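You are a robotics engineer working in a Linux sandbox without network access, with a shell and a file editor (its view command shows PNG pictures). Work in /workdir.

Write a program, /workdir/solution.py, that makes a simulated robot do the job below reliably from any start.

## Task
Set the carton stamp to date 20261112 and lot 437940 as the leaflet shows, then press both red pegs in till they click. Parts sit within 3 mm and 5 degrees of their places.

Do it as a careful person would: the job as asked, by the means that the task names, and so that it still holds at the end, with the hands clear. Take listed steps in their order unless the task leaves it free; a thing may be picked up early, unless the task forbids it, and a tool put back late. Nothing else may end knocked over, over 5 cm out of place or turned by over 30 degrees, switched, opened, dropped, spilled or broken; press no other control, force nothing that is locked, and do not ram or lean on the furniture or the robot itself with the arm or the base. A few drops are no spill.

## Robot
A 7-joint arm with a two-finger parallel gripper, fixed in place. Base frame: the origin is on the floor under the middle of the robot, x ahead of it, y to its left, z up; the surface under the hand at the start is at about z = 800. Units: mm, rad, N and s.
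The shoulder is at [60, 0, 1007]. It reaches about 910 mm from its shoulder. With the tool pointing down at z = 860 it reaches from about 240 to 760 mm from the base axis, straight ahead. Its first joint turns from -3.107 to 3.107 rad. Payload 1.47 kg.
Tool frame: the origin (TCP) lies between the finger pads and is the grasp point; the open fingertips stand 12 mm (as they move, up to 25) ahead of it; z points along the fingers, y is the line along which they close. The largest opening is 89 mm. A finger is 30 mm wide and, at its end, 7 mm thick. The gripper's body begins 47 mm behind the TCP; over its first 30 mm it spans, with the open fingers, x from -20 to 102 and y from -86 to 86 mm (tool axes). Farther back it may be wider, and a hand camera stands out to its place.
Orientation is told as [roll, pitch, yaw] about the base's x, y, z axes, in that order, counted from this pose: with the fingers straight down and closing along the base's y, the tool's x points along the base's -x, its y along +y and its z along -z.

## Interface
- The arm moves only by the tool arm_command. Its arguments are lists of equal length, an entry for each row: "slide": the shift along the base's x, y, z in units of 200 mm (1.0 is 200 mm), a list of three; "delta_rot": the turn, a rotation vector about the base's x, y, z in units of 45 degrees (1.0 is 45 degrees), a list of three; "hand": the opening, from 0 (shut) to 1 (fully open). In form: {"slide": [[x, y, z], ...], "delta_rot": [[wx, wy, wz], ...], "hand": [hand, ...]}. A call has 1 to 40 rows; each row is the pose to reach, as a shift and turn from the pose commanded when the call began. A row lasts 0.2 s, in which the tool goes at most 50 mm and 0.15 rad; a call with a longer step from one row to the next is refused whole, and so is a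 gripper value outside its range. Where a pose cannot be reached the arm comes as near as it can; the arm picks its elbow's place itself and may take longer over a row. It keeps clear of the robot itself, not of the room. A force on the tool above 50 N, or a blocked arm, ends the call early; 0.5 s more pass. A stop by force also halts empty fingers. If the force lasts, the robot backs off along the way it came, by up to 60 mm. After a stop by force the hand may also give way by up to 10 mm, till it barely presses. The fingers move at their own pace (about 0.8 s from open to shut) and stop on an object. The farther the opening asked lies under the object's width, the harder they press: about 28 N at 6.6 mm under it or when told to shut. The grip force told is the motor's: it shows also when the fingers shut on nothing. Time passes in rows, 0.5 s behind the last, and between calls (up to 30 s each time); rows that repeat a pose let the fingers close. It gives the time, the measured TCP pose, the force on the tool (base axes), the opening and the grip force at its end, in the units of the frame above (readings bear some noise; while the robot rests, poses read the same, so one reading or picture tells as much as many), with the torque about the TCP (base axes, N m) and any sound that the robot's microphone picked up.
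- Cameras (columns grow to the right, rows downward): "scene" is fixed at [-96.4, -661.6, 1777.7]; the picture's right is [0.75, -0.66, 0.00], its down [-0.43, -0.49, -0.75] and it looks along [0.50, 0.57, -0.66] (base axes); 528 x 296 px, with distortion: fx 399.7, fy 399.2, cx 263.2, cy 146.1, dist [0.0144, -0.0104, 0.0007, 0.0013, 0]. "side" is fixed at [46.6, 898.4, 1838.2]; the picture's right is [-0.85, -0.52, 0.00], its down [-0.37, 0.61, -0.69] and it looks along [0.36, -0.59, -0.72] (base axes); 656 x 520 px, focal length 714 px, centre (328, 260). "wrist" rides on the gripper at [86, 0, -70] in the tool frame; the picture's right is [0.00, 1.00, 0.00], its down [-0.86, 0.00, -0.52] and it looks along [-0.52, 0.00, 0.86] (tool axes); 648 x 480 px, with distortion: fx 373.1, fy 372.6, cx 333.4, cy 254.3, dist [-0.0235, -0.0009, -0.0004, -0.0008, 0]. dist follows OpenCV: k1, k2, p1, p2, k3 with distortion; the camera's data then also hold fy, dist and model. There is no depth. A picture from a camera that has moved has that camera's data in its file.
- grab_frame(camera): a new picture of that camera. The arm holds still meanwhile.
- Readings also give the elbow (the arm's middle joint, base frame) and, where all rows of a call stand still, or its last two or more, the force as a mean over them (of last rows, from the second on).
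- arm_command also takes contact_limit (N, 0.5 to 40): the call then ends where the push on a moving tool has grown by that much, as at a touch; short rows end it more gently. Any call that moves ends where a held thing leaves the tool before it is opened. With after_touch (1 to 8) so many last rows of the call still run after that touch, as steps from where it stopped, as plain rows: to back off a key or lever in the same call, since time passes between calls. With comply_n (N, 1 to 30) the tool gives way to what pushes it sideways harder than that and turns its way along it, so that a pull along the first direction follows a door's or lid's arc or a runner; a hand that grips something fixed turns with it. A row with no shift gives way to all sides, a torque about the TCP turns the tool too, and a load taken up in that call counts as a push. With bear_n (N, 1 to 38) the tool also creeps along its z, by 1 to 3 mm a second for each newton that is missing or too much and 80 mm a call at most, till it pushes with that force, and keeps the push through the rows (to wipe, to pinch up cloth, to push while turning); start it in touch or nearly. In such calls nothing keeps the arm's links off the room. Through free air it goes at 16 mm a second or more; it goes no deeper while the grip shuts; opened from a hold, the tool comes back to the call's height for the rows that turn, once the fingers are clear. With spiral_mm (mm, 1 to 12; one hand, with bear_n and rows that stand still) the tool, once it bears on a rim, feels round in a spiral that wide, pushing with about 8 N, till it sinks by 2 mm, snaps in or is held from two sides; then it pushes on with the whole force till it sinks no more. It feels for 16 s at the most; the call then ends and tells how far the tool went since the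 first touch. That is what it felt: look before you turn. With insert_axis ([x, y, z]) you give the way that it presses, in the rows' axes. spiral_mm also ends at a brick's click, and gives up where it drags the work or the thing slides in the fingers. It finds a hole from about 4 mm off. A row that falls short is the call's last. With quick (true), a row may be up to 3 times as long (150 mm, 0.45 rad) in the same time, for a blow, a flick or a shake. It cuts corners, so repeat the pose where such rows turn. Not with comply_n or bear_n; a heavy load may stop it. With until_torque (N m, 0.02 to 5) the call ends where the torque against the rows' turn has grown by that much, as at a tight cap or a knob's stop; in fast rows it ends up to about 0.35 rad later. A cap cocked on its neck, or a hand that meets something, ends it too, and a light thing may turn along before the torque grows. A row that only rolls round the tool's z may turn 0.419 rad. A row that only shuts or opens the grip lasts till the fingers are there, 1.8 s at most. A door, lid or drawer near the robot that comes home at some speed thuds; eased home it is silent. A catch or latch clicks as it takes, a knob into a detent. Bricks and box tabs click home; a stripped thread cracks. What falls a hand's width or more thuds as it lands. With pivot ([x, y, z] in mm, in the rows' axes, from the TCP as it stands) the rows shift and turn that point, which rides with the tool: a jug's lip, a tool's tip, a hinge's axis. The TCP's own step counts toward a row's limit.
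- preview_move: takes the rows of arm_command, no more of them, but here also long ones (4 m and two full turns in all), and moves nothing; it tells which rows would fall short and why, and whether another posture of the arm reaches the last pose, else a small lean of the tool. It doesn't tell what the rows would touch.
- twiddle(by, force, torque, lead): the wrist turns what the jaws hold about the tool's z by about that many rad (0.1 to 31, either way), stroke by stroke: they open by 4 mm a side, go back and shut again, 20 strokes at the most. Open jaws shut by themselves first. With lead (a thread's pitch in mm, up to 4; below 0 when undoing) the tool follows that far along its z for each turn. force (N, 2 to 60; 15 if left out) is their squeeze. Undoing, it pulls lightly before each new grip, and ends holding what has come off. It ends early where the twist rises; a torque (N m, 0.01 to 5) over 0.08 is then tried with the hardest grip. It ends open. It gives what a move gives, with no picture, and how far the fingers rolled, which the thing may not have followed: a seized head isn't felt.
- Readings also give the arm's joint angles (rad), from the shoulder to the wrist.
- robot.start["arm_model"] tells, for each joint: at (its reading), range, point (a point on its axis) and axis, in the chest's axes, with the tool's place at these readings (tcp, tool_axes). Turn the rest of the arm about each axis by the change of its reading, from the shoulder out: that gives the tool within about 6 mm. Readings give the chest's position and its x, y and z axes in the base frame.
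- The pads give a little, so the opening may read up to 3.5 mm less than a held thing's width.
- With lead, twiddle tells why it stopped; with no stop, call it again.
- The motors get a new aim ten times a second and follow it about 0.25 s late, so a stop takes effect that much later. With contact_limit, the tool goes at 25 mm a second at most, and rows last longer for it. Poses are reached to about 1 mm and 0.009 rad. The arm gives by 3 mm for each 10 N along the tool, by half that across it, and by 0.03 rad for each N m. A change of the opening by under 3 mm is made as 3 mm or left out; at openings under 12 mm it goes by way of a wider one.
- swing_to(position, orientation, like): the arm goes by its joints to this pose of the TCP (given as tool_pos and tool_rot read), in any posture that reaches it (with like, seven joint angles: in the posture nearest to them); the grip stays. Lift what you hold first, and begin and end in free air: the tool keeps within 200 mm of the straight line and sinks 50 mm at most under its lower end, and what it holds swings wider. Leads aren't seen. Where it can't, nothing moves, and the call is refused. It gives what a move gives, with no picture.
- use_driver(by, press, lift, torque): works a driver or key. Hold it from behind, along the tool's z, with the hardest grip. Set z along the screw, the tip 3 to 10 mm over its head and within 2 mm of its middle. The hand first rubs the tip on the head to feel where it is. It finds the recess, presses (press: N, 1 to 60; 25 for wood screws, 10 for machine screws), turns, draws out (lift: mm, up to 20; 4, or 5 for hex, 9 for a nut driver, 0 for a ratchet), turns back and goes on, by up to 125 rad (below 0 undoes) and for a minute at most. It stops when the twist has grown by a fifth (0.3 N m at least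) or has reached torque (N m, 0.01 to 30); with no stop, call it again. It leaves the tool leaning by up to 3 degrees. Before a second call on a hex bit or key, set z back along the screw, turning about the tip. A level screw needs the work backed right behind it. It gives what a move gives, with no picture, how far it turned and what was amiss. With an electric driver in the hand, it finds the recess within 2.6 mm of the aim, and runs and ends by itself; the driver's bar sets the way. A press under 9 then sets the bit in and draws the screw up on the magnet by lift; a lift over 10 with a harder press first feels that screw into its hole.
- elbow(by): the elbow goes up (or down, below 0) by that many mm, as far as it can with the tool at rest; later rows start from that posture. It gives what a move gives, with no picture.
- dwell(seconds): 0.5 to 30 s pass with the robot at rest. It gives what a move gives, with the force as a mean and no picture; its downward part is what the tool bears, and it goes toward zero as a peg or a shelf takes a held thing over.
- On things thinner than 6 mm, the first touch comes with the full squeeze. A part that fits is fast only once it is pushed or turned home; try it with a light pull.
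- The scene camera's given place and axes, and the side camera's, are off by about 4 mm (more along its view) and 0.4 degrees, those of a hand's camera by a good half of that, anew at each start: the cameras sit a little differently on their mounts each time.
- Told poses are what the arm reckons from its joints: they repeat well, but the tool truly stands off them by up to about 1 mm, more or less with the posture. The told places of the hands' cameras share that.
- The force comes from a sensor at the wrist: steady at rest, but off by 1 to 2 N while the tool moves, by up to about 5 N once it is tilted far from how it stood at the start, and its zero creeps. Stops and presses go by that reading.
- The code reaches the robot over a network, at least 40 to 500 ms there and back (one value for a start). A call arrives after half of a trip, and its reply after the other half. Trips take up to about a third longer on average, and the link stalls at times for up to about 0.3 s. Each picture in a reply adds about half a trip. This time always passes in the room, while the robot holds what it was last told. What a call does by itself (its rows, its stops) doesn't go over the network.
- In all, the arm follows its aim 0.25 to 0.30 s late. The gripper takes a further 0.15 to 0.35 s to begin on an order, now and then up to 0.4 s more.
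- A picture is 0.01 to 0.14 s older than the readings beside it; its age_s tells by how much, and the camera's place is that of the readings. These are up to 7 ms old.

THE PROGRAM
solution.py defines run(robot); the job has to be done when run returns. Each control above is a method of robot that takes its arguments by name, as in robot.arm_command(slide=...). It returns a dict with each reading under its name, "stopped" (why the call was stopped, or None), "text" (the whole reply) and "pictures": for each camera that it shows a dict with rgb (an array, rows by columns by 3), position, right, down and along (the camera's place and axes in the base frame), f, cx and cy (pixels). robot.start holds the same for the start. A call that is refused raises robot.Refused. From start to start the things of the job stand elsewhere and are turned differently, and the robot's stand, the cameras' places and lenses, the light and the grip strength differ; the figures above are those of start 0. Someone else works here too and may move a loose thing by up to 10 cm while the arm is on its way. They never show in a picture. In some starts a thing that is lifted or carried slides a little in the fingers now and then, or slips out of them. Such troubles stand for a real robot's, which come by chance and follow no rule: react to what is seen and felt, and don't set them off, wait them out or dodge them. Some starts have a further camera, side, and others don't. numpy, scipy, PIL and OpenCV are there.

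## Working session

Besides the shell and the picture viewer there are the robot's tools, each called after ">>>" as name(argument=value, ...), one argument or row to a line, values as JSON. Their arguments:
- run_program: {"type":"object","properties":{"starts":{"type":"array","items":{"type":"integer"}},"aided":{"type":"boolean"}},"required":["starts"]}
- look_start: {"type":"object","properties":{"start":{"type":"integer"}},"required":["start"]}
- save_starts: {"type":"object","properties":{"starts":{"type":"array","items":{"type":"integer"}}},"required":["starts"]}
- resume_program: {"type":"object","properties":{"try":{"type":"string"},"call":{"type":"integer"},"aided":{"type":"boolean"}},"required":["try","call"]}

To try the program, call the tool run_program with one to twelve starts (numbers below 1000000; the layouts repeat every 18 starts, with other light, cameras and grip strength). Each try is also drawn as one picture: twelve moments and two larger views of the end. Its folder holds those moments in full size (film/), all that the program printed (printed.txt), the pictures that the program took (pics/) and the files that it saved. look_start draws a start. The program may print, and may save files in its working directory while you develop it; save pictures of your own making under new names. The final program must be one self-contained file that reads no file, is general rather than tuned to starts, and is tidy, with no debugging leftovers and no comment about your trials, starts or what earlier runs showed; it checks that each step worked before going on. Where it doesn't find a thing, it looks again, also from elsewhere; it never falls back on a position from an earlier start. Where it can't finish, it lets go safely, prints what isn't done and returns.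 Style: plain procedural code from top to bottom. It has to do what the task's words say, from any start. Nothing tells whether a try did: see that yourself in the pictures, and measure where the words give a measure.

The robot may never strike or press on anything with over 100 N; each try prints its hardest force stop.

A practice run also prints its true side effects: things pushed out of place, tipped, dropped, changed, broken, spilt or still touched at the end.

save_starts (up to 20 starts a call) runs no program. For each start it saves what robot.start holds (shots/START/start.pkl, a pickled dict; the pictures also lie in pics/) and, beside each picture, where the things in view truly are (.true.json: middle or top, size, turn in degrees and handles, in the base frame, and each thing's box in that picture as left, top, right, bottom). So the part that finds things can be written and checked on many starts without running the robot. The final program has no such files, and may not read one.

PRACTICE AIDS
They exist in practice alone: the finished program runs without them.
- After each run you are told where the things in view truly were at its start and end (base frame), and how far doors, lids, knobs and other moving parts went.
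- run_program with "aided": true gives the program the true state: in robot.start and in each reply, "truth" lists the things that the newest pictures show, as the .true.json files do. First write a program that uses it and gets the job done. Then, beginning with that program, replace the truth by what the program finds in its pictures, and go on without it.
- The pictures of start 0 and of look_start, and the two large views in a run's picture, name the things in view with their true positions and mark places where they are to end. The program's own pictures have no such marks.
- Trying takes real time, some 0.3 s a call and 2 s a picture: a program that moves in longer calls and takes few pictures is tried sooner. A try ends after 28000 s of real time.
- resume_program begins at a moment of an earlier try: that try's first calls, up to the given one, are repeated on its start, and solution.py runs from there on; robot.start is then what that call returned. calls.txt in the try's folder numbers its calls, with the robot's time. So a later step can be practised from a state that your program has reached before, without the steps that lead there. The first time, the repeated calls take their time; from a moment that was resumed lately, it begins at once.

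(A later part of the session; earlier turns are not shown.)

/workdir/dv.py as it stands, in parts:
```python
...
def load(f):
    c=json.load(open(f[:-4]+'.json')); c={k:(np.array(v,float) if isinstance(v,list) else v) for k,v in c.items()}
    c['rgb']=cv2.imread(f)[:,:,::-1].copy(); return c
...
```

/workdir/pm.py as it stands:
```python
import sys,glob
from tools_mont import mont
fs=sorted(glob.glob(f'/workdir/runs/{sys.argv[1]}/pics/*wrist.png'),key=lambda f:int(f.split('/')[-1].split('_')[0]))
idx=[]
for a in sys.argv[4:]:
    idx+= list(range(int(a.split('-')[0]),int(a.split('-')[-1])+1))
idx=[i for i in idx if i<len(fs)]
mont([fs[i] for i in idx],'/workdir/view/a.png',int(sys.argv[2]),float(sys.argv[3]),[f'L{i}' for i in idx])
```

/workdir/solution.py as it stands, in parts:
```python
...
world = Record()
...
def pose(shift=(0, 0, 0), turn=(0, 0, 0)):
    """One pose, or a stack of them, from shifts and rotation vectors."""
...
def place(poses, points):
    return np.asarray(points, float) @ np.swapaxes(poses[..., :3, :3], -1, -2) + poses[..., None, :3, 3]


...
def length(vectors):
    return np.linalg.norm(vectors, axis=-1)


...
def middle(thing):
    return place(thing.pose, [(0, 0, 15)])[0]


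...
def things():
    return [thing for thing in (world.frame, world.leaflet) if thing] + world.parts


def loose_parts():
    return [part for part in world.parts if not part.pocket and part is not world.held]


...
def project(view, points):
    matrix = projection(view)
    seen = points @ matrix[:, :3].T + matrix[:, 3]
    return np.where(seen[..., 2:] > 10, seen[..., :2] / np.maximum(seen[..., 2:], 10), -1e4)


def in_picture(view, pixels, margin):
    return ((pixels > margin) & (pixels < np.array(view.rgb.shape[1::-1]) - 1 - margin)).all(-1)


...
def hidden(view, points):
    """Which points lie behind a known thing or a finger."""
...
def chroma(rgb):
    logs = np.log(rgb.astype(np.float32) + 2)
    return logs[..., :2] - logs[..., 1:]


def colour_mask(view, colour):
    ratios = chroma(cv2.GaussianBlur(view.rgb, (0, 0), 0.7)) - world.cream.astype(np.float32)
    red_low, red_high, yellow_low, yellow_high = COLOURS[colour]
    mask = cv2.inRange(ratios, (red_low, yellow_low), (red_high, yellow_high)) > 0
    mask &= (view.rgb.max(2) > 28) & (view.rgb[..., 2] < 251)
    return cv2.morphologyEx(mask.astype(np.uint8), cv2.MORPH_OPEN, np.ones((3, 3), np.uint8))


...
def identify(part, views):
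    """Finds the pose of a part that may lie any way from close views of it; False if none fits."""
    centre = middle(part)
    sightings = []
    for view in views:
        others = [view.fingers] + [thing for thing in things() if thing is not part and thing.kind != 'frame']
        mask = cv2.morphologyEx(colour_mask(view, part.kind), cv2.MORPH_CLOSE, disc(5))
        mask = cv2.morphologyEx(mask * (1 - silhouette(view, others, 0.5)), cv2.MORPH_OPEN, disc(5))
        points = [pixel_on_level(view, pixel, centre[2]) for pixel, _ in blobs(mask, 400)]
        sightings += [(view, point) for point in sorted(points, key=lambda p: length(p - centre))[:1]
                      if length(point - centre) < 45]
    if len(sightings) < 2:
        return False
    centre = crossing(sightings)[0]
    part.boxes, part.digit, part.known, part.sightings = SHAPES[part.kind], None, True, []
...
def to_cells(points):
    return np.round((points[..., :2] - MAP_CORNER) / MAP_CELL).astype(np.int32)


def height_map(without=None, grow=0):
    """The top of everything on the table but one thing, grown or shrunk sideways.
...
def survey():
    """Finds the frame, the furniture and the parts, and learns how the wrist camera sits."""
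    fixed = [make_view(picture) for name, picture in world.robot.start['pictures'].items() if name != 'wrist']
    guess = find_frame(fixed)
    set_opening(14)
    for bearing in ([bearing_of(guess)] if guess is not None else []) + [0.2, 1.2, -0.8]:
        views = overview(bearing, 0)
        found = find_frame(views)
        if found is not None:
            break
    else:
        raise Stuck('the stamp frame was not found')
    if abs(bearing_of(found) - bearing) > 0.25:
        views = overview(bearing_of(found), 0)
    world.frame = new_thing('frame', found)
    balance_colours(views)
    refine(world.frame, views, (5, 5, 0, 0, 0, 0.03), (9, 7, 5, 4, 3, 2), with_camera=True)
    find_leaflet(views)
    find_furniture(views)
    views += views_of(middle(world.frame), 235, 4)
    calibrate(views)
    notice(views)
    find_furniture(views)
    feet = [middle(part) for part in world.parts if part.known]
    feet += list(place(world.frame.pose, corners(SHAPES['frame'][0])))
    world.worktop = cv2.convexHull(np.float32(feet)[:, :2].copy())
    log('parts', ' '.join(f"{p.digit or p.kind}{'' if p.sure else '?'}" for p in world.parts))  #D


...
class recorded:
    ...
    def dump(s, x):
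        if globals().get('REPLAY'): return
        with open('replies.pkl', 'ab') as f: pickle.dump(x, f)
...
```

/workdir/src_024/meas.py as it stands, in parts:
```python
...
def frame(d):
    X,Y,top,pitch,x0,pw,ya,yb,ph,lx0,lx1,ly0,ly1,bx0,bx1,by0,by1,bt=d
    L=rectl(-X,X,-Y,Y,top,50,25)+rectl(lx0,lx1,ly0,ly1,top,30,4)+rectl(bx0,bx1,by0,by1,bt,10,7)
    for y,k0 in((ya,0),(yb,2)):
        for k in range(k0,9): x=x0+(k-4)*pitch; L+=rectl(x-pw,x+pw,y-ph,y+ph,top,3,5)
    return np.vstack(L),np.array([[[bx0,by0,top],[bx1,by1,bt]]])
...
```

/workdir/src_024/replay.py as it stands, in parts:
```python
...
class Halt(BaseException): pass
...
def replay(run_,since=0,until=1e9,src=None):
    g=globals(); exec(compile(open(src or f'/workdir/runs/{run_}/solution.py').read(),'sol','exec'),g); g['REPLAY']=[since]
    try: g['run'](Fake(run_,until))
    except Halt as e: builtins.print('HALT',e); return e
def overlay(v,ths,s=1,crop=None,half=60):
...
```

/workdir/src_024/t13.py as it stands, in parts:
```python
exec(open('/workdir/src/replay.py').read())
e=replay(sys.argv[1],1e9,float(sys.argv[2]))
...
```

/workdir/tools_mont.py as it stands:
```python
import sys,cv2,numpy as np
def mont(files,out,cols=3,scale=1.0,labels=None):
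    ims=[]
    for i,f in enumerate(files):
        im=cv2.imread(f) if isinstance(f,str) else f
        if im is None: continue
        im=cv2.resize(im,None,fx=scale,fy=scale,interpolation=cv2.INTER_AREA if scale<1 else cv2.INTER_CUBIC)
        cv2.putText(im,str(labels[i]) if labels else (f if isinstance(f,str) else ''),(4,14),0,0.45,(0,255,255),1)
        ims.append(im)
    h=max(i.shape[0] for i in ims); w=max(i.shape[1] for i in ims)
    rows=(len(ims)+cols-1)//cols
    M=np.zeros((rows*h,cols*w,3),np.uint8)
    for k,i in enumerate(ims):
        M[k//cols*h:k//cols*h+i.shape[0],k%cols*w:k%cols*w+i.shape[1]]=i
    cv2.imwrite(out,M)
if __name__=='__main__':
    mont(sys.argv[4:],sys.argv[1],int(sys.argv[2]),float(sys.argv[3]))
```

>>> run_program(
  starts=[252,254,255,256,257,258,259,261,262,263,266,269],
)

```text
start 252: the program ran to its end; ended at 761 s after 485 calls; force stops 0; side effects: none; picture: runs/028_start252/film.png
truly, at the start (base frame, mm): brass stamp frame middle [627.0, 40.0, 817.0], turned -90.0 degrees; number two type block middle [761.0, 261.0, 815.0], turned 150.0 degrees; number zero type block middle [570.0, 471.0, 815.0], turned -156.0 degrees; number two type block middle [719.0, 455.0, 815.0], turned 165.0 degrees; number six type block middle [487.0, -70.0, 815.0], turned -88.0 degrees; number one type block middle [761.0, 92.0, 815.0], turned 175.0 degrees; number one type block middle [490.0, 149.0, 815.0], turned -5.0 degrees; number one type block middle [719.0, 127.0, 815.0], turned 171.0 degrees; number two type block middle [390.0, 100.0, 815.0], turned 159.0 degrees; number four type block middle [427.0, -76.0, 815.0], turned 10.0 degrees; number three type block middle [426.0, 27.0, 815.0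], turned -67.0 degrees; number seven type block middle [455.0, -268.0, 815.0], turned 6.0 degrees; number nine type block middle [500.0, -222.0, 815.0], turned 113.0 degrees; number four type block middle [537.0, -6.0, 815.0], turned -9.0 degrees; number zero type block middle [671.0, 408.0, 815.0], turned 165.0 degrees; red locking peg middle [470.0, 316.0, 810.0], turned -130.0 degrees
truly, at the end (base frame, mm): brass stamp frame middle [627.0, 40.0, 817.0], turned -90.0 degrees; number two type block middle [658.0, 89.0, 820.0], turned -90.0 degrees; number zero type block middle [602.0, -32.0, 820.0], turned -90.0 degrees; number two type block middle [658.0, -32.0, 820.0], turned -90.0 degrees; number six type block middle [658.0, 65.0, 820.0], turned -90.0 degrees; number one type block middle [658.0, 16.0, 820.0], turned -90.0 degrees; number one type block middle [658.0, -8.0, 820.0], turned -90.0 degrees; number one type block middle [658.0, 40.0, 820.0], turned -90.0 degrees; number two type block middle [658.0, 136.0, 820.0], turned -90.0 degrees; number four type block middle [602.0, -8.0, 820.0], turned -90.0 degrees; number three type block middle [602.0, 64.0, 820.0], turned -90.0 degrees; number seven type block middle [602.0, 40.0, 820.0], turned -90.0 degrees; number nine type block middle [602.0, 16.0, 820.0], turned -90.0 degrees; number four type block middle [602.0, 88.0, 820.0], turned -90.0 degrees; number zero type block middle [658.0, 112.0, 820.0], turned -90.0 degrees; red locking peg middle [602.0, -56.0, 825.0], turned -89.0 degrees
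The stamp is set to date 20261112 and lot 437940, and both pegs have clicked.

start 254: the program ran to its end; ended at 910 s after 538 calls; force stops 0; side effects: none; picture: runs/028_start254/film.png
truly, at the start (base frame, mm): brass stamp frame middle [526.0, -59.0, 817.0], turned 3.0 degrees; number two type block middle [688.0, 133.0, 815.0], turned -147.0 degrees; number zero type block middle [597.0, 55.0, 815.0], turned -132.0 degrees; number two type block middle [352.0, 162.0, 815.0], turned 64.0 degrees; number six type block middle [495.0, -299.0, 815.0], turned 108.0 degrees; number one type block middle [729.0, 404.0, 815.0], turned -59.0 degrees; number one type block middle [594.0, 109.0, 815.0], turned -151.0 degrees; number one type block middle [686.0, 471.0, 815.0], turned 147.0 degrees; number two type block middle [576.0, 435.0, 815.0], turned -178.0 degrees; number four type block middle [644.0, -232.0, 821.0], turned -172.0 degrees; number three type block middle [522.0, 201.0, 815.0], turned 9.0 degrees; number seven type block middle [438.0, -193.0, 815.0], turned 75.0 degrees; number nine type block middle [717.0, -99.0, 815.0], turned 10.0 degrees; number four type block middle [664.0, 60.0, 815.0], turned -145.0 degrees; number zero type block middle [510.0, 89.0, 815.0], turned 158.0 degrees; red locking peg middle [414.0, 283.0, 810.0], turned 71.0 degrees
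truly, at the end (base frame, mm): brass stamp frame middle [526.0, -59.0, 817.0], turned 3.0 degrees; number two type block middle [597.0, -24.0, 820.0], turned 4.0 degrees; number zero type block middle [453.0, -32.0, 820.0], turned 3.0 degrees; number two type block middle [429.0, -33.0, 820.0], turned 3.0 degrees; number six type block middle [501.0, -29.0, 820.0], turned 3.0 degrees; number one type block middle [549.0, -26.0, 820.0], turned 3.0 degrees; number one type block middle [525.0, -28.0, 820.0], turned 3.0 degrees; number one type block middle [573.0, -25.0, 820.0], turned 3.0 degrees; number two type block middle [477.0, -31.0, 820.0], turned 3.0 degrees; number four type block middle [480.0, -86.0, 820.0], turned 3.0 degrees; number three type block middle [504.0, -85.0, 820.0], turned 3.0 degrees; number seven type block middle [528.0, -84.0, 820.0], turned 3.0 degrees; number nine type block middle [552.0, -82.0, 820.0], turned 4.0 degrees; number four type block middle [575.0, -81.0, 820.0], turned 3.0 degrees; number zero type block middle [599.0, -80.0, 820.0], turned 3.0 degrees; red locking peg middle [624.0, -79.0, 825.0], turned -176.0 degrees
The stamp is set to date 20261112 and lot 437940, and both pegs have clicked.

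start 255: the program ran to its end; ended at 703 s after 437 calls; force stops 1, the hardest at 50 N; side effects: none; picture: runs/028_start255/film.png
truly, at the start (base frame, mm): brass stamp frame middle [637.0, 116.0, 817.0], turned -88.0 degrees; number two type block middle [734.0, 4.0, 815.0], turned 19.0 degrees; number zero type block middle [610.0, 479.0, 815.0], turned 11.0 degrees; number two type block middle [354.0, 292.0, 815.0], turned -91.0 degrees; number six type block middle [519.0, -139.0, 815.0], turned 79.0 degrees; number one type block middle [762.0, 140.0, 815.0], turned -103.0 degrees; number one type block middle [485.0, 219.0, 815.0], turned -6.0 degrees; number one type block middle [492.0, 78.0, 815.0], turned -52.0 degrees; number two type block middle [765.0, 194.0, 815.0], turned 120.0 degrees; number four type block middle [715.0, -217.0, 821.0], turned 66.0 degrees; number three type block middle [483.0, 328.0, 815.0], turned -34.0 degrees; number seven type block middle [422.0, -175.0, 815.0], turned 85.0 degrees; number nine type block middle [590.0, -64.0, 815.0], turned -89.0 degrees; number four type block middle [524.0, -19.0, 815.0], turned 41.0 degrees; number zero type block middle [790.0, 407.0, 815.0], turned 41.0 degrees; red locking peg middle [449.0, -13.0, 810.0], turned -6.0 degrees
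truly, at the end (base frame, mm): brass stamp frame middle [612.0, 131.0, 817.0], turned -87.0 degrees; number two type block middle [646.0, 60.0, 820.0], turned -88.0 degrees; number zero type block middle [639.0, 204.0, 820.0], turned -87.0 degrees; number two type block middle [640.0, 180.0, 820.0], turned -88.0 degrees; number six type block middle [642.0, 156.0, 820.0], turned -87.0 degrees; number one type block middle [644.0, 108.0, 820.0], turned -87.0 degrees; number one type block middle [645.0, 84.0, 820.0], turned -88.0 degrees; number one type block middle [642.0, 132.0, 820.0], turned -87.0 degrees; number two type block middle [638.0, 228.0, 820.0], turned -87.0 degrees; number four type block middle [589.0, 81.0, 820.0], turned -88.0 degrees; number three type block middle [585.0, 154.0, 820.0], turned -88.0 degrees; number seven type block middle [586.0, 130.0, 820.0], turned -87.0 degrees; number nine type block middle [588.0, 105.0, 820.0], turned -88.0 degrees; number four type block middle [584.0, 177.0, 820.0], turned -88.0 degrees; number zero type block middle [590.0, 58.0, 820.0], turned -88.0 degrees; red locking peg middle [591.0, 34.0, 825.0], turned -88.0 degrees
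The stamp is set to date 20261112 and lot 437940, and both pegs have clicked.

start 256: the program ran to its end; ended at 1079 s after 531 calls; force stops 0; side effects: none; picture: runs/028_start256/film.png
truly, at the start (base frame, mm): brass stamp frame middle [370.0, 43.0, 817.0], turned -90.0 degrees; number two type block middle [683.0, 278.0, 815.0], turned 77.0 degrees; number zero type block middle [666.0, 125.0, 815.0], turned -10.0 degrees; number two type block middle [504.0, 275.0, 815.0], turned 0.0 degrees; number six type block middle [658.0, -31.0, 815.0], turned 26.0 degrees; number one type block middle [503.0, 207.0, 822.0], turned 40.0 degrees; number one type block middle [690.0, -131.0, 815.0], turned -163.0 degrees; number one type block middle [601.0, -39.0, 815.0], turned -131.0 degrees; number two type block middle [736.0, -82.0, 815.0], turned -154.0 degrees; number four type block middle [542.0, -24.0, 815.0], turned -153.0 degrees; number three type block middle [699.0, 344.0, 815.0], turned 99.0 degrees; number seven type block middle [684.0, -82.0, 815.0], turned -148.0 degrees; number nine type block middle [481.0, -127.0, 815.0], turned -11.0 degrees; number four type block middle [577.0, -161.0, 815.0], turned -43.0 degrees; number zero type block middle [739.0, 150.0, 815.0], turned 88.0 degrees; red locking peg middle [704.0, 24.0, 810.0], turned 87.0 degrees
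truly, at the end (base frame, mm): brass stamp frame middle [370.0, 43.0, 817.0], turned -90.0 degrees; number two type block middle [401.0, 92.0, 820.0], turned -90.0 degrees; number zero type block middle [401.0, 115.0, 820.0], turned -90.0 degrees; number two type block middle [402.0, -29.0, 820.0], turned -90.0 degrees; number six type block middle [401.0, 68.0, 820.0], turned -90.0 degrees; number one type block middle [401.0, -5.0, 820.0], turned -89.0 degrees; number one type block middle [401.0, 20.0, 820.0], turned -90.0 degrees; number one type block middle [401.0, 43.0, 820.0], turned -90.0 degrees; number two type block middle [401.0, 140.0, 820.0], turned -90.0 degrees; number four type block middle [345.0, 91.0, 820.0], turned -90.0 degrees; number three type block middle [345.0, 67.0, 820.0], turned -90.0 degrees; number seven type block middle [345.0, 43.0, 820.0], turned -90.0 degrees; number nine type block middle [455.0, 1.0, 810.0], turned 64.0 degrees; number four type block middle [577.0, -161.0, 815.0], turned -43.0 degrees; number zero type block middle [739.0, 150.0, 815.0], turned 88.0 degrees; red locking peg middle [704.0, 24.0, 810.0], turned 87.0 degrees
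Stopped: no block 9 was found
Not done, by row and pocket: lot 6, lot 7, lot 8, date 9, lot 9

start 257: the program ran to its end; ended at 745 s after 457 calls; force stops 0; side effects: none; picture: runs/028_start257/film.png
truly, at the start (base frame, mm): brass stamp frame middle [609.0, -88.0, 817.0], turned -96.0 degrees; number two type block middle [824.0, 277.0, 815.0], turned -169.0 degrees; number zero type block middle [737.0, 200.0, 815.0], turned 60.0 degrees; number two type block middle [491.0, 5.0, 815.0], turned 97.0 degrees; number six type block middle [578.0, -411.0, 815.0], turned -79.0 degrees; number one type block middle [719.0, -153.0, 815.0], turned -58.0 degrees; number one type block middle [458.0, 73.0, 815.0], turned -1.0 degrees; number one type block middle [638.0, 362.0, 815.0], turned 54.0 degrees; number two type block middle [585.0, 335.0, 815.0], turned 54.0 degrees; number four type block middle [782.0, -332.0, 815.0], turned -134.0 degrees; number three type block middle [396.0, -142.0, 815.0], turned 101.0 degrees; number seven type block middle [431.0, -370.0, 815.0], turned -104.0 degrees; number nine type block middle [453.0, -444.0, 815.0], turned 145.0 degrees; number four type block middle [630.0, -435.0, 815.0], turned 117.0 degrees; number zero type block middle [600.0, 187.0, 821.0], turned 173.0 degrees; red locking peg middle [430.0, 278.0, 810.0], turned -21.0 degrees
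truly, at the end (base frame, mm): brass stamp frame middle [609.0, -88.0, 817.0], turned -96.0 degrees; number two type block middle [650.0, 4.0, 820.0], turned -96.0 degrees; number zero type block middle [575.0, -156.0, 820.0], turned -96.0 degrees; number two type block middle [631.0, -163.0, 820.0], turned -96.0 degrees; number six type block middle [642.0, -67.0, 820.0], turned -96.0 degrees; number one type block middle [639.0, -92.0, 820.0], turned -96.0 degrees; number one type block middle [636.0, -115.0, 820.0], turned -96.0 degrees; number one type block middle [634.0, -139.0, 820.0], turned -96.0 degrees; number two type block middle [645.0, -44.0, 820.0], turned -96.0 degrees; number four type block middle [578.0, -133.0, 820.0], turned -96.0 degrees; number three type block middle [586.0, -62.0, 820.0], turned -96.0 degrees; number seven type block middle [583.0, -85.0, 820.0], turned -96.0 degrees; number nine type block middle [581.0, -109.0, 820.0], turned -97.0 degrees; number four type block middle [589.0, -38.0, 820.0], turned -96.0 degrees; number zero type block middle [647.0, -20.0, 820.0], turned -96.0 degrees; red locking peg middle [573.0, -181.0, 825.0], turned -97.0 degrees
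The stamp is set to date 20261112 and lot 437940, and both pegs have clicked.

start 258: the program ran to its end; ended at 705 s after 414 calls; force stops 1, the hardest at 50 N; side effects: none; picture: runs/028_start258/film.png
truly, at the start (base frame, mm): brass stamp frame middle [623.0, 251.0, 817.0], turned -41.0 degrees; number two type block middle [727.0, 295.0, 815.0], turned -145.0 degrees; number zero type block middle [449.0, 180.0, 815.0], turned 164.0 degrees; number two type block middle [508.0, 360.0, 815.0], turned -126.0 degrees; number six type block middle [559.0, 12.0, 815.0], turned -147.0 degrees; number one type block middle [328.0, 503.0, 815.0], turned -26.0 degrees; number one type block middle [387.0, 555.0, 815.0], turned -139.0 degrees; number one type block middle [438.0, 596.0, 815.0], turned 139.0 degrees; number two type block middle [373.0, 204.0, 815.0], turned 17.0 degrees; number four type block middle [613.0, 451.0, 815.0], turned -65.0 degrees; number three type block middle [419.0, 248.0, 815.0], turned -64.0 degrees; number seven type block middle [551.0, 81.0, 815.0], turned 32.0 degrees; number nine type block middle [570.0, 163.0, 815.0], turned 90.0 degrees; number four type block middle [675.0, -69.0, 815.0], turned 88.0 degrees; number zero type block middle [643.0, 408.0, 815.0], turned 36.0 degrees; red locking peg middle [577.0, 546.0, 810.0], turned -39.0 degrees
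truly, at the end (base frame, mm): brass stamp frame middle [623.0, 251.0, 817.0], turned -41.0 degrees; number two type block middle [571.0, 337.0, 820.0], turned -41.0 degrees; number zero type block middle [662.0, 185.0, 820.0], turned -41.0 degrees; number two type block middle [607.0, 306.0, 820.0], turned -41.0 degrees; number six type block middle [626.0, 290.0, 820.0], turned -41.0 degrees; number one type block middle [662.0, 259.0, 820.0], turned -41.0 degrees; number one type block middle [644.0, 275.0, 820.0], turned -41.0 degrees; number one type block middle [680.0, 243.0, 820.0], turned -41.0 degrees; number two type block middle [698.0, 227.0, 820.0], turned -41.0 degrees; number four type block middle [571.0, 263.0, 820.0], turned -41.0 degrees; number three type block middle [589.0, 248.0, 820.0], turned -41.0 degrees; number seven type block middle [607.0, 232.0, 820.0], turned -41.0 degrees; number nine type block middle [625.0, 216.0, 820.0], turned -41.0 degrees; number four type block middle [643.0, 200.0, 820.0], turned -41.0 degrees; number zero type block middle [589.0, 321.0, 820.0], turned -41.0 degrees; red locking peg middle [680.0, 169.0, 825.0], turned -41.0 degrees
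The stamp is set to date 20261112 and lot 437940, and both pegs have clicked.

start 259: the program ran to its end; ended at 654 s after 380 calls; force stops 0; side effects: none; picture: runs/028_start259/film.png
truly, at the start (base frame, mm): brass stamp frame middle [581.0, 11.0, 817.0], turned -88.0 degrees; number two type block middle [474.0, -25.0, 815.0], turned 93.0 degrees; number zero type block middle [419.0, 236.0, 815.0], turned -105.0 degrees; number two type block middle [510.0, 173.0, 815.0], turned -162.0 degrees; number six type block middle [827.0, -224.0, 815.0], turned -139.0 degrees; number one type block middle [475.0, 418.0, 815.0], turned 102.0 degrees; number one type block middle [436.0, 161.0, 815.0], turned 36.0 degrees; number one type block middle [740.0, 435.0, 815.0], turned 43.0 degrees; number two type block middle [446.0, 81.0, 815.0], turned 45.0 degrees; number four type block middle [613.0, -368.0, 815.0], turned -21.0 degrees; number three type block middle [479.0, 288.0, 815.0], turned 89.0 degrees; number seven type block middle [678.0, -103.0, 815.0], turned -167.0 degrees; number nine type block middle [423.0, -77.0, 815.0], turned 114.0 degrees; number four type block middle [735.0, 14.0, 815.0], turned 18.0 degrees; number zero type block middle [382.0, 123.0, 815.0], turned -134.0 degrees; red locking peg middle [739.0, -51.0, 810.0], turned -73.0 degrees
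truly, at the end (base frame, mm): brass stamp frame middle [581.0, 11.0, 817.0], turned -88.0 degrees; number two type block middle [608.0, 109.0, 820.0], turned -88.0 degrees; number zero type block middle [558.0, -62.0, 820.0], turned -88.0 degrees; number two type block middle [614.0, -59.0, 820.0], turned -88.0 degrees; number six type block middle [610.0, 36.0, 820.0], turned -88.0 degrees; number one type block middle [612.0, -12.0, 820.0], turned -88.0 degrees; number one type block middle [611.0, 12.0, 820.0], turned -88.0 degrees; number one type block middle [613.0, -35.0, 820.0], turned -88.0 degrees; number two type block middle [610.0, 61.0, 820.0], turned -88.0 degrees; number four type block middle [557.0, -38.0, 820.0], turned -88.0 degrees; number three type block middle [555.0, 35.0, 820.0], turned -88.0 degrees; number seven type block middle [555.0, 10.0, 820.0], turned -88.0 degrees; number nine type block middle [556.0, -14.0, 820.0], turned -88.0 degrees; number four type block middle [554.0, 58.0, 820.0], turned -87.0 degrees; number zero type block middle [609.0, 85.0, 820.0], turned -88.0 degrees; red locking peg middle [615.0, -84.0, 825.0], turned -88.0 degrees
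The stamp is set to date 20261112 and lot 437940, and both pegs have clicked.

start 261: the program ran to its end; ended at 780 s after 479 calls; force stops 0; side effects: none; picture: runs/028_start261/film.png
truly, at the start (base frame, mm): brass stamp frame middle [565.0, 316.0, 817.0], turned -43.0 degrees; number two type block middle [374.0, 290.0, 815.0], turned 139.0 degrees; number zero type block middle [219.0, 381.0, 815.0], turned 10.0 degrees; number two type block middle [253.0, 451.0, 815.0], turned 96.0 degrees; number six type block middle [766.0, -11.0, 815.0], turned 123.0 degrees; number one type block middle [371.0, 372.0, 815.0], turned -91.0 degrees; number one type block middle [164.0, 480.0, 815.0], turned 119.0 degrees; number one type block middle [560.0, 484.0, 815.0], turned 78.0 degrees; number two type block middle [454.0, 280.0, 815.0], turned -86.0 degrees; number four type block middle [624.0, 445.0, 815.0], turned 67.0 degrees; number three type block middle [492.0, 487.0, 810.0], turned -39.0 degrees; number seven type block middle [484.0, 177.0, 815.0], turned 160.0 degrees; number nine type block middle [486.0, 110.0, 815.0], turned 171.0 degrees; number four type block middle [863.0, 296.0, 815.0], turned 122.0 degrees; number zero type block middle [446.0, 647.0, 815.0], turned 124.0 degrees; red locking peg middle [434.0, 214.0, 810.0], turned 8.0 degrees
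truly, at the end (base frame, mm): brass stamp frame middle [565.0, 316.0, 817.0], turned -43.0 degrees; number two type block middle [550.0, 371.0, 820.0], turned -43.0 degrees; number zero type block middle [601.0, 248.0, 820.0], turned -43.0 degrees; number two type block middle [639.0, 289.0, 820.0], turned -43.0 degrees; number six type block middle [568.0, 355.0, 820.0], turned -42.0 degrees; number one type block middle [603.0, 322.0, 820.0], turned -42.0 degrees; number one type block middle [621.0, 305.0, 820.0], turned -43.0 degrees; number one type block middle [586.0, 338.0, 820.0], turned -43.0 degrees; number two type block middle [515.0, 403.0, 820.0], turned -43.0 degrees; number four type block middle [512.0, 330.0, 820.0], turned -43.0 degrees; number three type block middle [530.0, 313.0, 820.0], turned -43.0 degrees; number seven type block middle [548.0, 297.0, 820.0], turned -43.0 degrees; number nine type block middle [565.0, 281.0, 820.0], turned -43.0 degrees; number four type block middle [583.0, 265.0, 820.0], turned -43.0 degrees; number zero type block middle [533.0, 387.0, 820.0], turned -43.0 degrees; red locking peg middle [618.0, 232.0, 825.0], turned 138.0 degrees
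The stamp is set to date 20261112 and lot 437940, and both pegs have clicked.

start 262: the program ran to its end; ended at 921 s after 510 calls; force stops 0; side effects: none; picture: runs/028_start262/film.png
truly, at the start (base frame, mm): brass stamp frame middle [683.0, 59.0, 817.0], turned -2.0 degrees; number two type block middle [618.0, 357.0, 815.0], turned -178.0 degrees; number zero type block middle [404.0, 96.0, 815.0], turned 93.0 degrees; number two type block middle [454.0, -75.0, 815.0], turned 109.0 degrees; number six type block middle [523.0, -85.0, 815.0], turned 7.0 degrees; number one type block middle [550.0, 166.0, 815.0], turned -138.0 degrees; number one type block middle [621.0, 154.0, 821.0], turned 9.0 degrees; number one type block middle [402.0, 160.0, 815.0], turned -179.0 degrees; number two type block middle [553.0, -146.0, 815.0], turned -124.0 degrees; number four type block middle [457.0, -134.0, 815.0], turned -2.0 degrees; number three type block middle [699.0, -72.0, 815.0], turned 46.0 degrees; number seven type block middle [534.0, -339.0, 815.0], turned -13.0 degrees; number nine type block middle [601.0, -44.0, 815.0], turned -173.0 degrees; number four type block middle [668.0, -404.0, 815.0], turned -147.0 degrees; number zero type block middle [826.0, 204.0, 815.0], turned -56.0 degrees; red locking peg middle [813.0, -166.0, 810.0], turned -114.0 degrees
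truly, at the end (base frame, mm): brass stamp frame middle [683.0, 59.0, 817.0], turned -2.0 degrees; number two type block middle [756.0, 87.0, 820.0], turned -2.0 degrees; number zero type block middle [612.0, 92.0, 820.0], turned -2.0 degrees; number two type block middle [637.0, 91.0, 820.0], turned -2.0 degrees; number six type block middle [661.0, 90.0, 820.0], turned -2.0 degrees; number one type block middle [733.0, 88.0, 820.0], turned -4.0 degrees; number one type block middle [685.0, 89.0, 820.0], turned -2.0 degrees; number one type block middle [708.0, 89.0, 820.0], turned -2.0 degrees; number two type block middle [589.0, 93.0, 820.0], turned -3.0 degrees; number four type block middle [634.0, 35.0, 820.0], turned -2.0 degrees; number three type block middle [658.0, 34.0, 820.0], turned -2.0 degrees; number seven type block middle [683.0, 34.0, 820.0], turned -2.0 degrees; number nine type block middle [706.0, 33.0, 820.0], turned -4.0 degrees; number four type block middle [731.0, 32.0, 820.0], turned -2.0 degrees; number zero type block middle [755.0, 31.0, 820.0], turned -2.0 degrees; red locking peg middle [779.0, 30.0, 825.0], turned -2.0 degrees
The stamp is set to date 20261112 and lot 437940, and both pegs have clicked.

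start 263: the program ran to its end; ended at 903 s after 584 calls; force stops 0; side effects: none; picture: runs/028_start263/film.png
truly, at the start (base frame, mm): brass stamp frame middle [613.0, 66.0, 817.0], turned -90.0 degrees; number two type block middle [543.0, 251.0, 815.0], turned -59.0 degrees; number zero type block middle [673.0, 478.0, 815.0], turned -137.0 degrees; number two type block middle [728.0, 143.0, 815.0], turned -58.0 degrees; number six type block middle [687.0, -296.0, 815.0], turned -120.0 degrees; number one type block middle [492.0, 333.0, 815.0], turned -71.0 degrees; number one type block middle [736.0, 95.0, 815.0], turned 140.0 degrees; number one type block middle [737.0, 378.0, 815.0], turned 157.0 degrees; number two type block middle [507.0, 442.0, 815.0], turned 76.0 degrees; number four type block middle [472.0, 34.0, 815.0], turned 58.0 degrees; number three type block middle [601.0, 496.0, 815.0], turned -177.0 degrees; number seven type block middle [491.0, -163.0, 815.0], turned 6.0 degrees; number nine type block middle [515.0, -21.0, 815.0], turned -52.0 degrees; number four type block middle [521.0, -82.0, 815.0], turned -1.0 degrees; number zero type block middle [669.0, 231.0, 814.0], turned 164.0 degrees; red locking peg middle [436.0, 224.0, 810.0], turned 86.0 degrees
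truly, at the end (base frame, mm): brass stamp frame middle [613.0, 66.0, 817.0], turned -90.0 degrees; number two type block middle [644.0, 162.0, 820.0], turned -90.0 degrees; number zero type block middle [644.0, 138.0, 820.0], turned -90.0 degrees; number two type block middle [644.0, 114.0, 820.0], turned -90.0 degrees; number six type block middle [644.0, 90.0, 820.0], turned -90.0 degrees; number one type block middle [644.0, 42.0, 820.0], turned -90.0 degrees; number one type block middle [644.0, 66.0, 820.0], turned -90.0 degrees; number one type block middle [644.0, 18.0, 820.0], turned -91.0 degrees; number two type block middle [644.0, -6.0, 820.0], turned -90.0 degrees; number four type block middle [588.0, 114.0, 820.0], turned -90.0 degrees; number three type block middle [588.0, 90.0, 820.0], turned -90.0 degrees; number seven type block middle [588.0, 66.0, 820.0], turned -90.0 degrees; number nine type block middle [588.0, 42.0, 820.0], turned -90.0 degrees; number four type block middle [588.0, 18.0, 820.0], turned -90.0 degrees; number zero type block middle [588.0, -6.0, 820.0], turned -90.0 degrees; red locking peg middle [644.0, -30.0, 825.0], turned -90.0 degrees
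The stamp is set to date 20261112 and lot 437940, and both pegs have clicked.

start 266: the program ran to its end; ended at 903 s after 526 calls; force stops 0; side effects: none; picture: runs/028_start266/film.png
truly, at the start (base frame, mm): brass stamp frame middle [592.0, -2.0, 817.0], turned -86.0 degrees; number two type block middle [635.0, 140.0, 810.0], turned 93.0 degrees; number zero type block middle [641.0, 261.0, 821.0], turned 7.0 degrees; number two type block middle [407.0, 117.0, 815.0], turned -167.0 degrees; number six type block middle [726.0, -146.0, 815.0], turned 163.0 degrees; number one type block middle [464.0, 349.0, 815.0], turned 62.0 degrees; number one type block middle [575.0, 139.0, 810.0], turned -89.0 degrees; number one type block middle [660.0, 389.0, 815.0], turned 154.0 degrees; number two type block middle [475.0, 19.0, 815.0], turned -15.0 degrees; number four type block middle [543.0, -161.0, 815.0], turned -12.0 degrees; number three type block middle [722.0, -57.0, 815.0], turned 84.0 degrees; number seven type block middle [628.0, -412.0, 815.0], turned 174.0 degrees; number nine type block middle [498.0, -102.0, 815.0], turned 179.0 degrees; number four type block middle [334.0, -179.0, 815.0], turned -77.0 degrees; number zero type block middle [703.0, 178.0, 821.0], turned -69.0 degrees; red locking peg middle [483.0, -206.0, 810.0], turned 156.0 degrees
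truly, at the end (base frame, mm): brass stamp frame middle [592.0, -2.0, 817.0], turned -86.0 degrees; number two type block middle [629.0, -72.0, 820.0], turned -86.0 degrees; number zero type block middle [573.0, -76.0, 820.0], turned -86.0 degrees; number two type block middle [620.0, 49.0, 820.0], turned -86.0 degrees; number six type block middle [621.0, 25.0, 820.0], turned -86.0 degrees; number one type block middle [623.0, 0.0, 820.0], turned -86.0 degrees; number one type block middle [627.0, -48.0, 820.0], turned -86.0 degrees; number one type block middle [625.0, -24.0, 820.0], turned -86.0 degrees; number two type block middle [616.0, 96.0, 820.0], turned -86.0 degrees; number four type block middle [564.0, 43.0, 820.0], turned -86.0 degrees; number three type block middle [565.0, 20.0, 820.0], turned -86.0 degrees; number seven type block middle [567.0, -4.0, 820.0], turned -85.0 degrees; number nine type block middle [569.0, -28.0, 820.0], turned -86.0 degrees; number four type block middle [571.0, -52.0, 820.0], turned -86.0 degrees; number zero type block middle [617.0, 72.0, 820.0], turned -86.0 degrees; red locking peg middle [575.0, -100.0, 825.0], turned -86.0 degrees
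The stamp is set to date 20261112 and lot 437940, and both pegs have clicked.

start 269: the program ran to its end; ended at 870 s after 434 calls; force stops 1, the hardest at 50 N; side effects: none; picture: runs/028_start269/film.png
truly, at the start (base frame, mm): brass stamp frame middle [380.0, 365.0, 817.0], turned 31.0 degrees; number two type block middle [413.0, 614.0, 815.0], turned 61.0 degrees; number zero type block middle [264.0, 699.0, 821.0], turned -128.0 degrees; number two type block middle [175.0, 620.0, 821.0], turned 120.0 degrees; number six type block middle [620.0, 119.0, 815.0], turned -139.0 degrees; number one type block middle [201.0, 780.0, 815.0], turned -78.0 degrees; number one type block middle [356.0, 514.0, 815.0], turned 108.0 degrees; number one type block middle [285.0, 815.0, 815.0], turned 0.0 degrees; number two type block middle [379.0, 588.0, 815.0], turned 58.0 degrees; number four type block middle [427.0, 149.0, 815.0], turned -140.0 degrees; number three type block middle [551.0, 473.0, 815.0], turned 43.0 degrees; number seven type block middle [506.0, 211.0, 815.0], turned -131.0 degrees; number nine type block middle [641.0, 202.0, 815.0], turned 57.0 degrees; number four type block middle [535.0, 71.0, 815.0], turned 86.0 degrees; number zero type block middle [173.0, 438.0, 815.0], turned 26.0 degrees; red locking peg middle [100.0, 477.0, 810.0], turned -118.0 degrees
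truly, at the end (base frame, mm): brass stamp frame middle [380.0, 365.0, 817.0], turned 31.0 degrees; number two type block middle [323.0, 367.0, 820.0], turned 31.0 degrees; number zero type block middle [455.0, 380.0, 820.0], turned 31.0 degrees; number two type block middle [426.0, 428.0, 820.0], turned 31.0 degrees; number six type block middle [343.0, 379.0, 820.0], turned 31.0 degrees; number one type block middle [385.0, 404.0, 820.0], turned 31.0 degrees; number one type block middle [364.0, 391.0, 820.0], turned 31.0 degrees; number one type block middle [405.0, 415.0, 820.0], turned 31.0 degrees; number two type block middle [282.0, 343.0, 820.0], turned 31.0 degrees; number four type block middle [434.0, 368.0, 820.0], turned 30.0 degrees; number three type block middle [372.0, 331.0, 820.0], turned 29.0 degrees; number seven type block middle [393.0, 343.0, 820.0], turned 30.0 degrees; number nine type block middle [414.0, 356.0, 820.0], turned 30.0 degrees; number four type block middle [351.0, 318.0, 820.0], turned 31.0 degrees; number zero type block middle [302.0, 355.0, 820.0], turned 30.0 degrees; red locking peg middle [475.0, 392.0, 825.0], turned -149.0 degrees
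The stamp is set to date 20261112 and lot 437940, and both pegs have clicked.
```

```bash
cd /workdir && sed -n '/take 9/,$p' runs/028_start256/trace.txt | cut -c1-120 | sed 's/  */ /g' | head -36
```

```text
739s L123 take 9 0.6 True [-0.1 0.3 0. ] [500. -99. 814.] lean 41 open 32
745s L124 gripped 0.47 [0. 0. 0.] [-0.4 0.4 0.4] [ 0.6 0.5 -0.2] [-0.3 0. 0.1] 20.0
750s L124 SHORT stopped in row 6: the held thing left the tool; the commanded pose is now the measured one [-53.9 37.5 
750s L124 LOST 9 [516. -17. 886.] stopped in row 6: the held thing left the tool; the commanded pose is now the measured
762s L127 SEARCH block 9
792s L136 new block [454. 2. 814.] 233 0.88
792s L136 examine block None [454. 2. 814.]
808s L140 identify block None [0.07 0.07 0.04 0.02 0.01 0. ] 96 [452.7 -2.5 806.8] [-0.04 -1. 0.01]
808s L140 not identified block [454. 2. 814.]
808s L140 SEARCH block 9
845s L149 new block [454. 2. 814.] 210 0.87
845s L149 examine block None [454. 2. 814.]
861s L153 identify block None [ 0.06 0.06 0.05 -0.03 -0.05 -0.07] 96 [452.3 2.6 806. ] [0.08 0. 1. ]
861s L153 not identified block [454. 2. 814.]
861s L153 SEARCH block 9
897s L162 examine block 4 [ 577. -160. 815.]
912s L166 identify block 4 [0.76 0.76 0.76 0.43 0.43 0.33] 16 [ 576.9 -160. 815.2] [-0.01 0.01 1. ]
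912s L166 examine block 8 [ 570. -259. 821.]
931s L170 identify block 8 [0.9 0.89 0.89 0.43 0.43 0.42] 16 [ 570.5 -259.2 821.1] [-0. 0.02 1. ]
931s L170 examine block 0 [739. 150. 815.]
950s L174 examine block 5 [ 689. -358. 815.]
965s L178 SEARCH block 9
978s L181 SWING REFUSED [ 113. 432. 1066.] [ -76. 413. 1066.] [1.651, -0.136, 0.073, 1.977, -0.543, 1.419, 2.08] [ 2.1
983s L181 SHORT None [30.6 8.5 0.1] [-0.6, 0.1, 0.1] [2.855, -0.171, -0.688, 1.962, -0.648, 1.492, 2.162]
983s L181 SWING REFUSED [ -46. 422. 1066.] [-182. 585. 1070.] [2.855, -0.171, -0.688, 1.962, -0.648, 1.492, 2.162] [ 2
985s L181 SHORT None [ 135.6 -162.8 -3.8] [-0.2, -0.2, 0.0] [2.854, -0.168, -0.688, 1.958, -0.646, 1.492, 2.162]
996s L185 new block [454. 1. 814.] 307 0.98
996s L185 examine block None [454. 1. 814.]
1014s L189 identify block None [0.23 0.22 0.21 0.2 0.17 0.14] 96 [455.7 3.9 817.5] [-0.12 -0.01 -0.99]
1014s L189 not identified block [454. 1. 814.]
1014s L189 SEARCH block 9
1052s L198 new block [455. 3. 814.] 178 0.88
1052s L198 examine block None [455. 3. 814.]
1067s L202 identify block None [0.18 0.17 0.09 0.06 0.06 0.05] 96 [4.537e+02 2.000e-01 8.141e+02] [ 0.04 0.07 -1. ]
1067s L202 not identified block [455. 3. 814.]
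```

```bash
cd /workdir && python3 pm.py 028_start256 4 0.55 125-127 137-140 186
```

```text
(no output)
```

View /workdir/view/a.png

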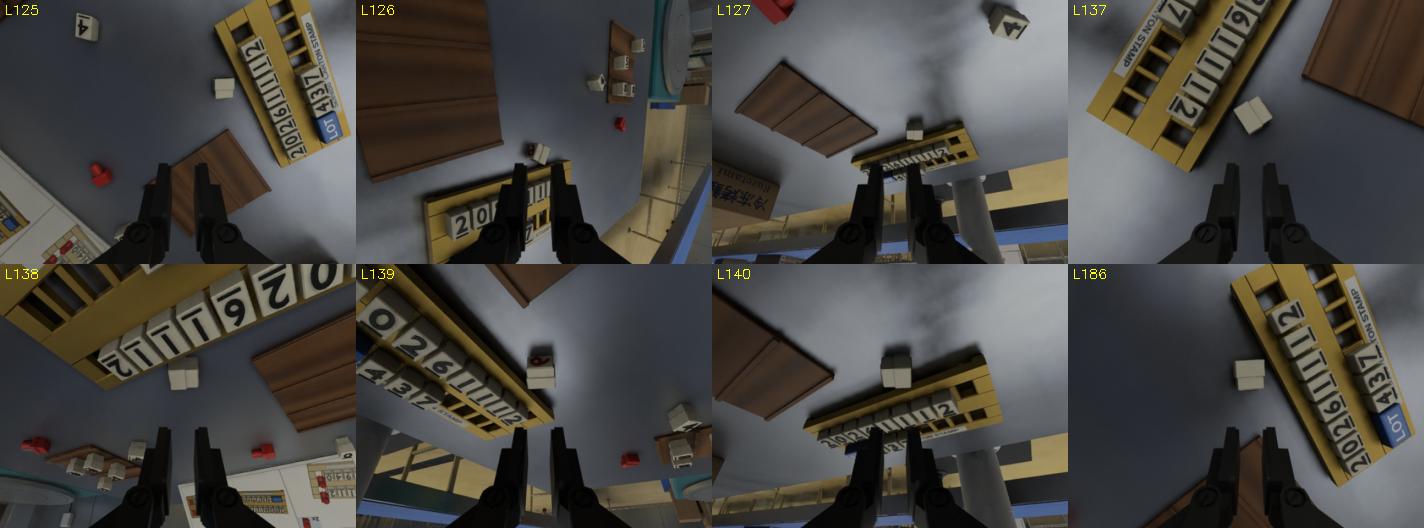

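```bash
cd /workdir && cat > src/t53.py <<'E'
exec(open('/workdir/src/replay.py').read())
src=open('/workdir/runs/028_start256/solution.py').read().replace("    centre = middle(part)\n    sightings = []\n","    centre = middle(part)\n    sightings = []\n    if world.reply['clock']>800:\n        pickle.dump(({k:v for k,v in vars(world).items() if k!='robot'},part,views),open('/tmp/id256.pkl','wb')); raise Halt('x')\n")
open('/tmp/s256.py','w').write(src)
replay('028_start256',1e9,1e9,'/tmp/s256.py')
E
python3 src/t53.py; cat > src/t54.py <<'E'
exec(open('/workdir/src/replay.py').read())
exec(open('/workdir/solution.py').read()); REPLAY=[0]
w,part,views=pickle.load(open('/tmp/id256.pkl','rb')); vars(world).update(w)
P=builtins.print
P(world.cream,[(p.digit,p.known,middle(p).round().tolist()) for p in loose_parts()])
ims=[]
for v in views:
    m=colour_mask(v,'block'); im=overlay(v,things()[:0],3,middle(part),45)
    v2=Record(**{**vars(v),'rgb':v.rgb//2+(m[...,None]*np.uint8([0,120,0]))}); ims.append(np.vstack([im,overlay(v2,[],3,middle(part),45)]))
    u=project(v,np.array([455,1,819.])).round().astype(int); P(v.rgb[u[1],u[0]],(chroma(v.rgb[u[1]-3:u[1]+4,u[0]-3:u[0]+4]).mean((0,1))-world.cream).round(2))
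cv2.imwrite('/workdir/view/a.png',np.hstack(ims))
identify(part,views)
E
python3 src/t54.py
```

```text
HALT x
[0.01892277 0.17877178] [(None, False, [483.0, -305.0, 814.0]), (None, False, [701.0, 27.0, 814.0]), ('4', True, [577.0, -160.0, 815.0]), ('0', True, [739.0, 150.0, 815.0]), ('5', True, [630.0, -259.0, 821.0]), ('8', True, [570.0, -309.0, 821.0]), ('8', True, [570.0, -259.0, 821.0]), ('5', True, [689.0, -358.0, 815.0]), (None, False, [454.0, 2.0, 814.0])]
[132 128 113] [ 0.01 -0.05]
[130 126 110] [ 0.01 -0.04]
[119 116 101] [ 0.01 -0.04]
[132 128 114] [ 0.01 -0.05]
808s L140 identify block None [0.07 0.07 0.04 0.02 0.01 0.  ] 96 [452.7  -2.5 806.8] [-0.04 -1.    0.01]
```

View /workdir/view/a.png

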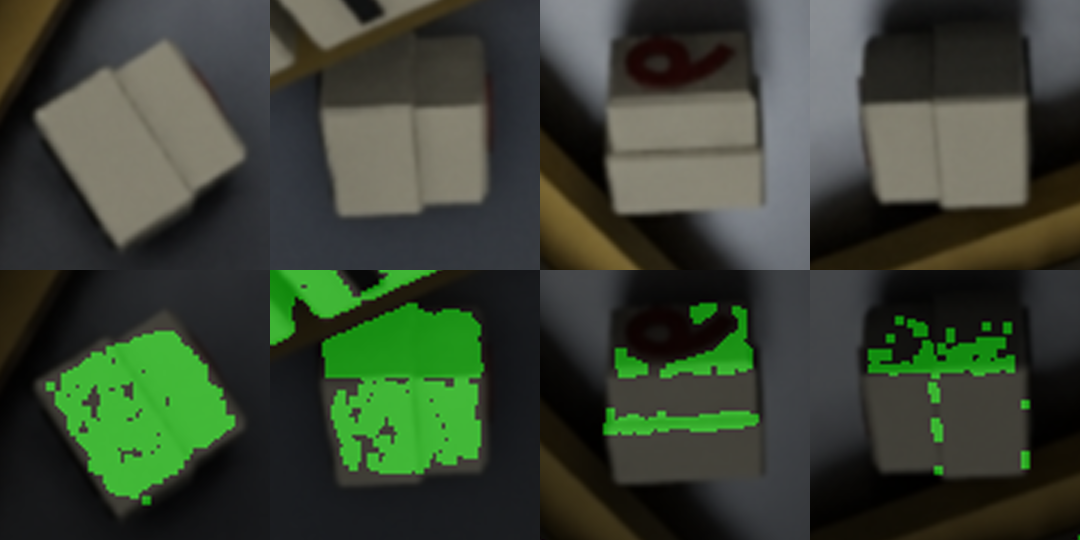

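```bash
cd /workdir && cat > src/t55.py <<'E'
exec(open('/workdir/src/replay.py').read())
for r in sys.argv[1:]:
    src=open(f'/workdir/runs/{r}/solution.py').read().replace("    world.worktop = cv2","    pickle.dump(({k:v for k,v in vars(world).items() if k not in ('robot','templates')},views),open('/tmp/sv_"+r+".pkl','wb')); raise Halt('x')\n    world.worktop = cv2")
    open(f'/tmp/s_{r}.py','w').write(src)
    replay(r,1e9,1e9,f'/tmp/s_{r}.py')
E
ls runs | grep "^02[478]" > /tmp/rl; (head -17 /tmp/rl | xargs python3 src/t55.py > /dev/null &  tail -n +18 /tmp/rl | xargs python3 src/t55.py > /dev/null; wait); ls /tmp/sv_* | wc -l
cat > src/t56.py <<'E'
exec(open('/workdir/src/replay.py').read())
exec(open('/workdir/solution.py').read()); REPLAY=[0]; P=builtins.print
for f in sorted(glob.glob('/tmp/sv_*.pkl')):
    w,views=pickle.load(open(f,'rb')); vars(world).update(w)
    face=[];tab=[];br=[]
    for p in world.parts:
        for v,_ in p.sightings:
            u=project(v,place(p.pose,list(product((-7,-3.5,0,3.5,7),(-11,-8,-4,0,4,8,11),[28.8])))); u=u[in_picture(v,u,2)].round().astype(int)
            rgb=v.rgb[u[:,1],u[:,0]]; rgb=rgb[rgb[:,1]>0.93*rgb[:,1].max()]; face.append(np.median(chroma(rgb),0)); br.append(rgb[:,1].mean())
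    G=np.array(list(product(range(250,800,12),range(-400,600,12),[800.]))); h=height_map(None,40); c=to_cells(G); G=G[h[c[:,1],c[:,0]]<803]
    G=G[length(G-world.frame.pose[:3,3])<300]
    for v in views:
        u=project(v,G); u=u[in_picture(v,u,2)&~hidden(v,G)].round().astype(int); tab+=list(chroma(cv2.GaussianBlur(v.rgb,(0,0),1))[u[:,1],u[:,0]])
    face=np.array(face)-world.cream; tab=np.array(tab)-world.cream
    P(f[-16:-4],world.cream.round(2),int(np.median(br)),'face',np.median(face[:,0]).round(3),np.percentile(face[:,1],[5,50,95]).round(3),'tab',np.percentile(tab[:,1],[50,90]).round(2))
E
python3 src/t56.py
```

```text
34
024_start235 [0.06 0.06] 149 face -0.004 [-0.008  0.004  0.012] tab [-0.19 -0.17]
024_start236 [0.02 0.11] 199 face 0.011 [-0.008  0.003  0.008] tab [-0.17 -0.16]
024_start237 [-0.06  0.05] 169 face 0.004 [0.003 0.007 0.016] tab [-0.18 -0.16]
024_start238 [0.02 0.08] 165 face 0.008 [-0.007 -0.002  0.003] tab [-0.18 -0.17]
024_start240 [0.01 0.1 ] 200 face 0.005 [-0.01  -0.003  0.003] tab [-0.18 -0.17]
024_start242 [-0.03  0.12] 189 face 0.008 [-0.019 -0.011 -0.003] tab [-0.19 -0.17]
024_start244 [0.02 0.08] 187 face -0.001 [-0.013 -0.003  0.003] tab [-0.18 -0.15]
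024_start245 [0.05 0.13] 147 face -0.004 [-0.021 -0.012 -0.005] tab [-0.2  -0.18]
024_start246 [0.07 0.16] 187 face -0.014 [-0.037 -0.03  -0.024] tab [-0.22 -0.19]
024_start247 [0.01 0.05] 190 face 0.004 [0.009 0.017 0.023] tab [-0.17 -0.15]
027_start234 [0.03 0.1 ] 163 face 0.0 [-0.015 -0.007  0.004] tab [-0.19 -0.18]
027_start239 [0.05 0.1 ] 207 face 0.012 [-0.     0.008  0.015] tab [-0.17 -0.13]
027_start241 [-0.01  0.11] 169 face 0.005 [-0.018 -0.009  0.002] tab [-0.19 -0.17]
027_start243 [0.07 0.16] 181 face -0.006 [-0.024 -0.015 -0.008] tab [-0.19 -0.17]
027_start248 [0.08 0.14] 191 face 0.006 [-0.014 -0.008  0.   ] tab [-0.18 -0.16]
027_start249 [-0.01  0.07] 171 face 0.009 [-0.009 -0.002  0.002] tab [-0.18 -0.16]
027_start250 [0.1  0.16] 179 face -0.003 [-0.02  -0.014 -0.008] tab [-0.19 -0.17]
027_start251 [0.01 0.12] 201 face 0.008 [-0.011 -0.001  0.004] tab [-0.18 -0.16]
027_start253 [0.05 0.16] 179 face -0.002 [-0.027 -0.02  -0.013] tab [-0.21 -0.18]
027_start260 [0.03 0.12] 167 face -0.0 [-0.01  -0.001  0.007] tab [-0.19 -0.17]
027_start264 [0.06 0.14] 189 face -0.009 [-0.019 -0.013 -0.01 ] tab [-0.21 -0.19]
027_start265 [0.   0.12] 165 face -0.001 [-0.019 -0.013 -0.001] tab [-0.2  -0.18]
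028_start252 [0.05 0.12] 198 face 0.005 [-0.017 -0.005  0.007] tab [-0.19 -0.16]
028_start254 [0.04 0.17] 208 face 0.005 [-0.018 -0.008 -0.001] tab [-0.18 -0.17]
028_start255 [0.02 0.09] 186 face 0.003 [-0.005  0.003  0.01 ] tab [-0.19 -0.16]
028_start256 [0.02 0.18] 119 face 0.007 [-0.048 -0.047 -0.04 ] tab [-0.23 -0.21]
028_start257 [0.01 0.02] 181 face 0.004 [0.004 0.013 0.019] tab [-0.17 -0.15]
028_start258 [0.04 0.09] 206 face 0.004 [0.001 0.007 0.013] tab [-0.17 -0.15]
028_start259 [0.04 0.06] 167 face 0.001 [-0.002  0.01   0.019] tab [-0.18 -0.16]
028_start261 [0.01 0.07] 163 face -0.002 [0.    0.006 0.014] tab [-0.18 -0.16]
028_start262 [0.05 0.18] 180 face -0.004 [-0.03  -0.024 -0.019] tab [-0.2  -0.18]
028_start263 [0.05 0.17] 149 face -0.006 [-0.038 -0.027 -0.011] tab [-0.21 -0.19]
028_start266 [0.01 0.09] 162 face 0.002 [-0.011 -0.006  0.002] tab [-0.19 -0.17]
028_start269 [0.02 0.05] 165 face 0.004 [0.003 0.007 0.014] tab [-0.18 -0.15]
```

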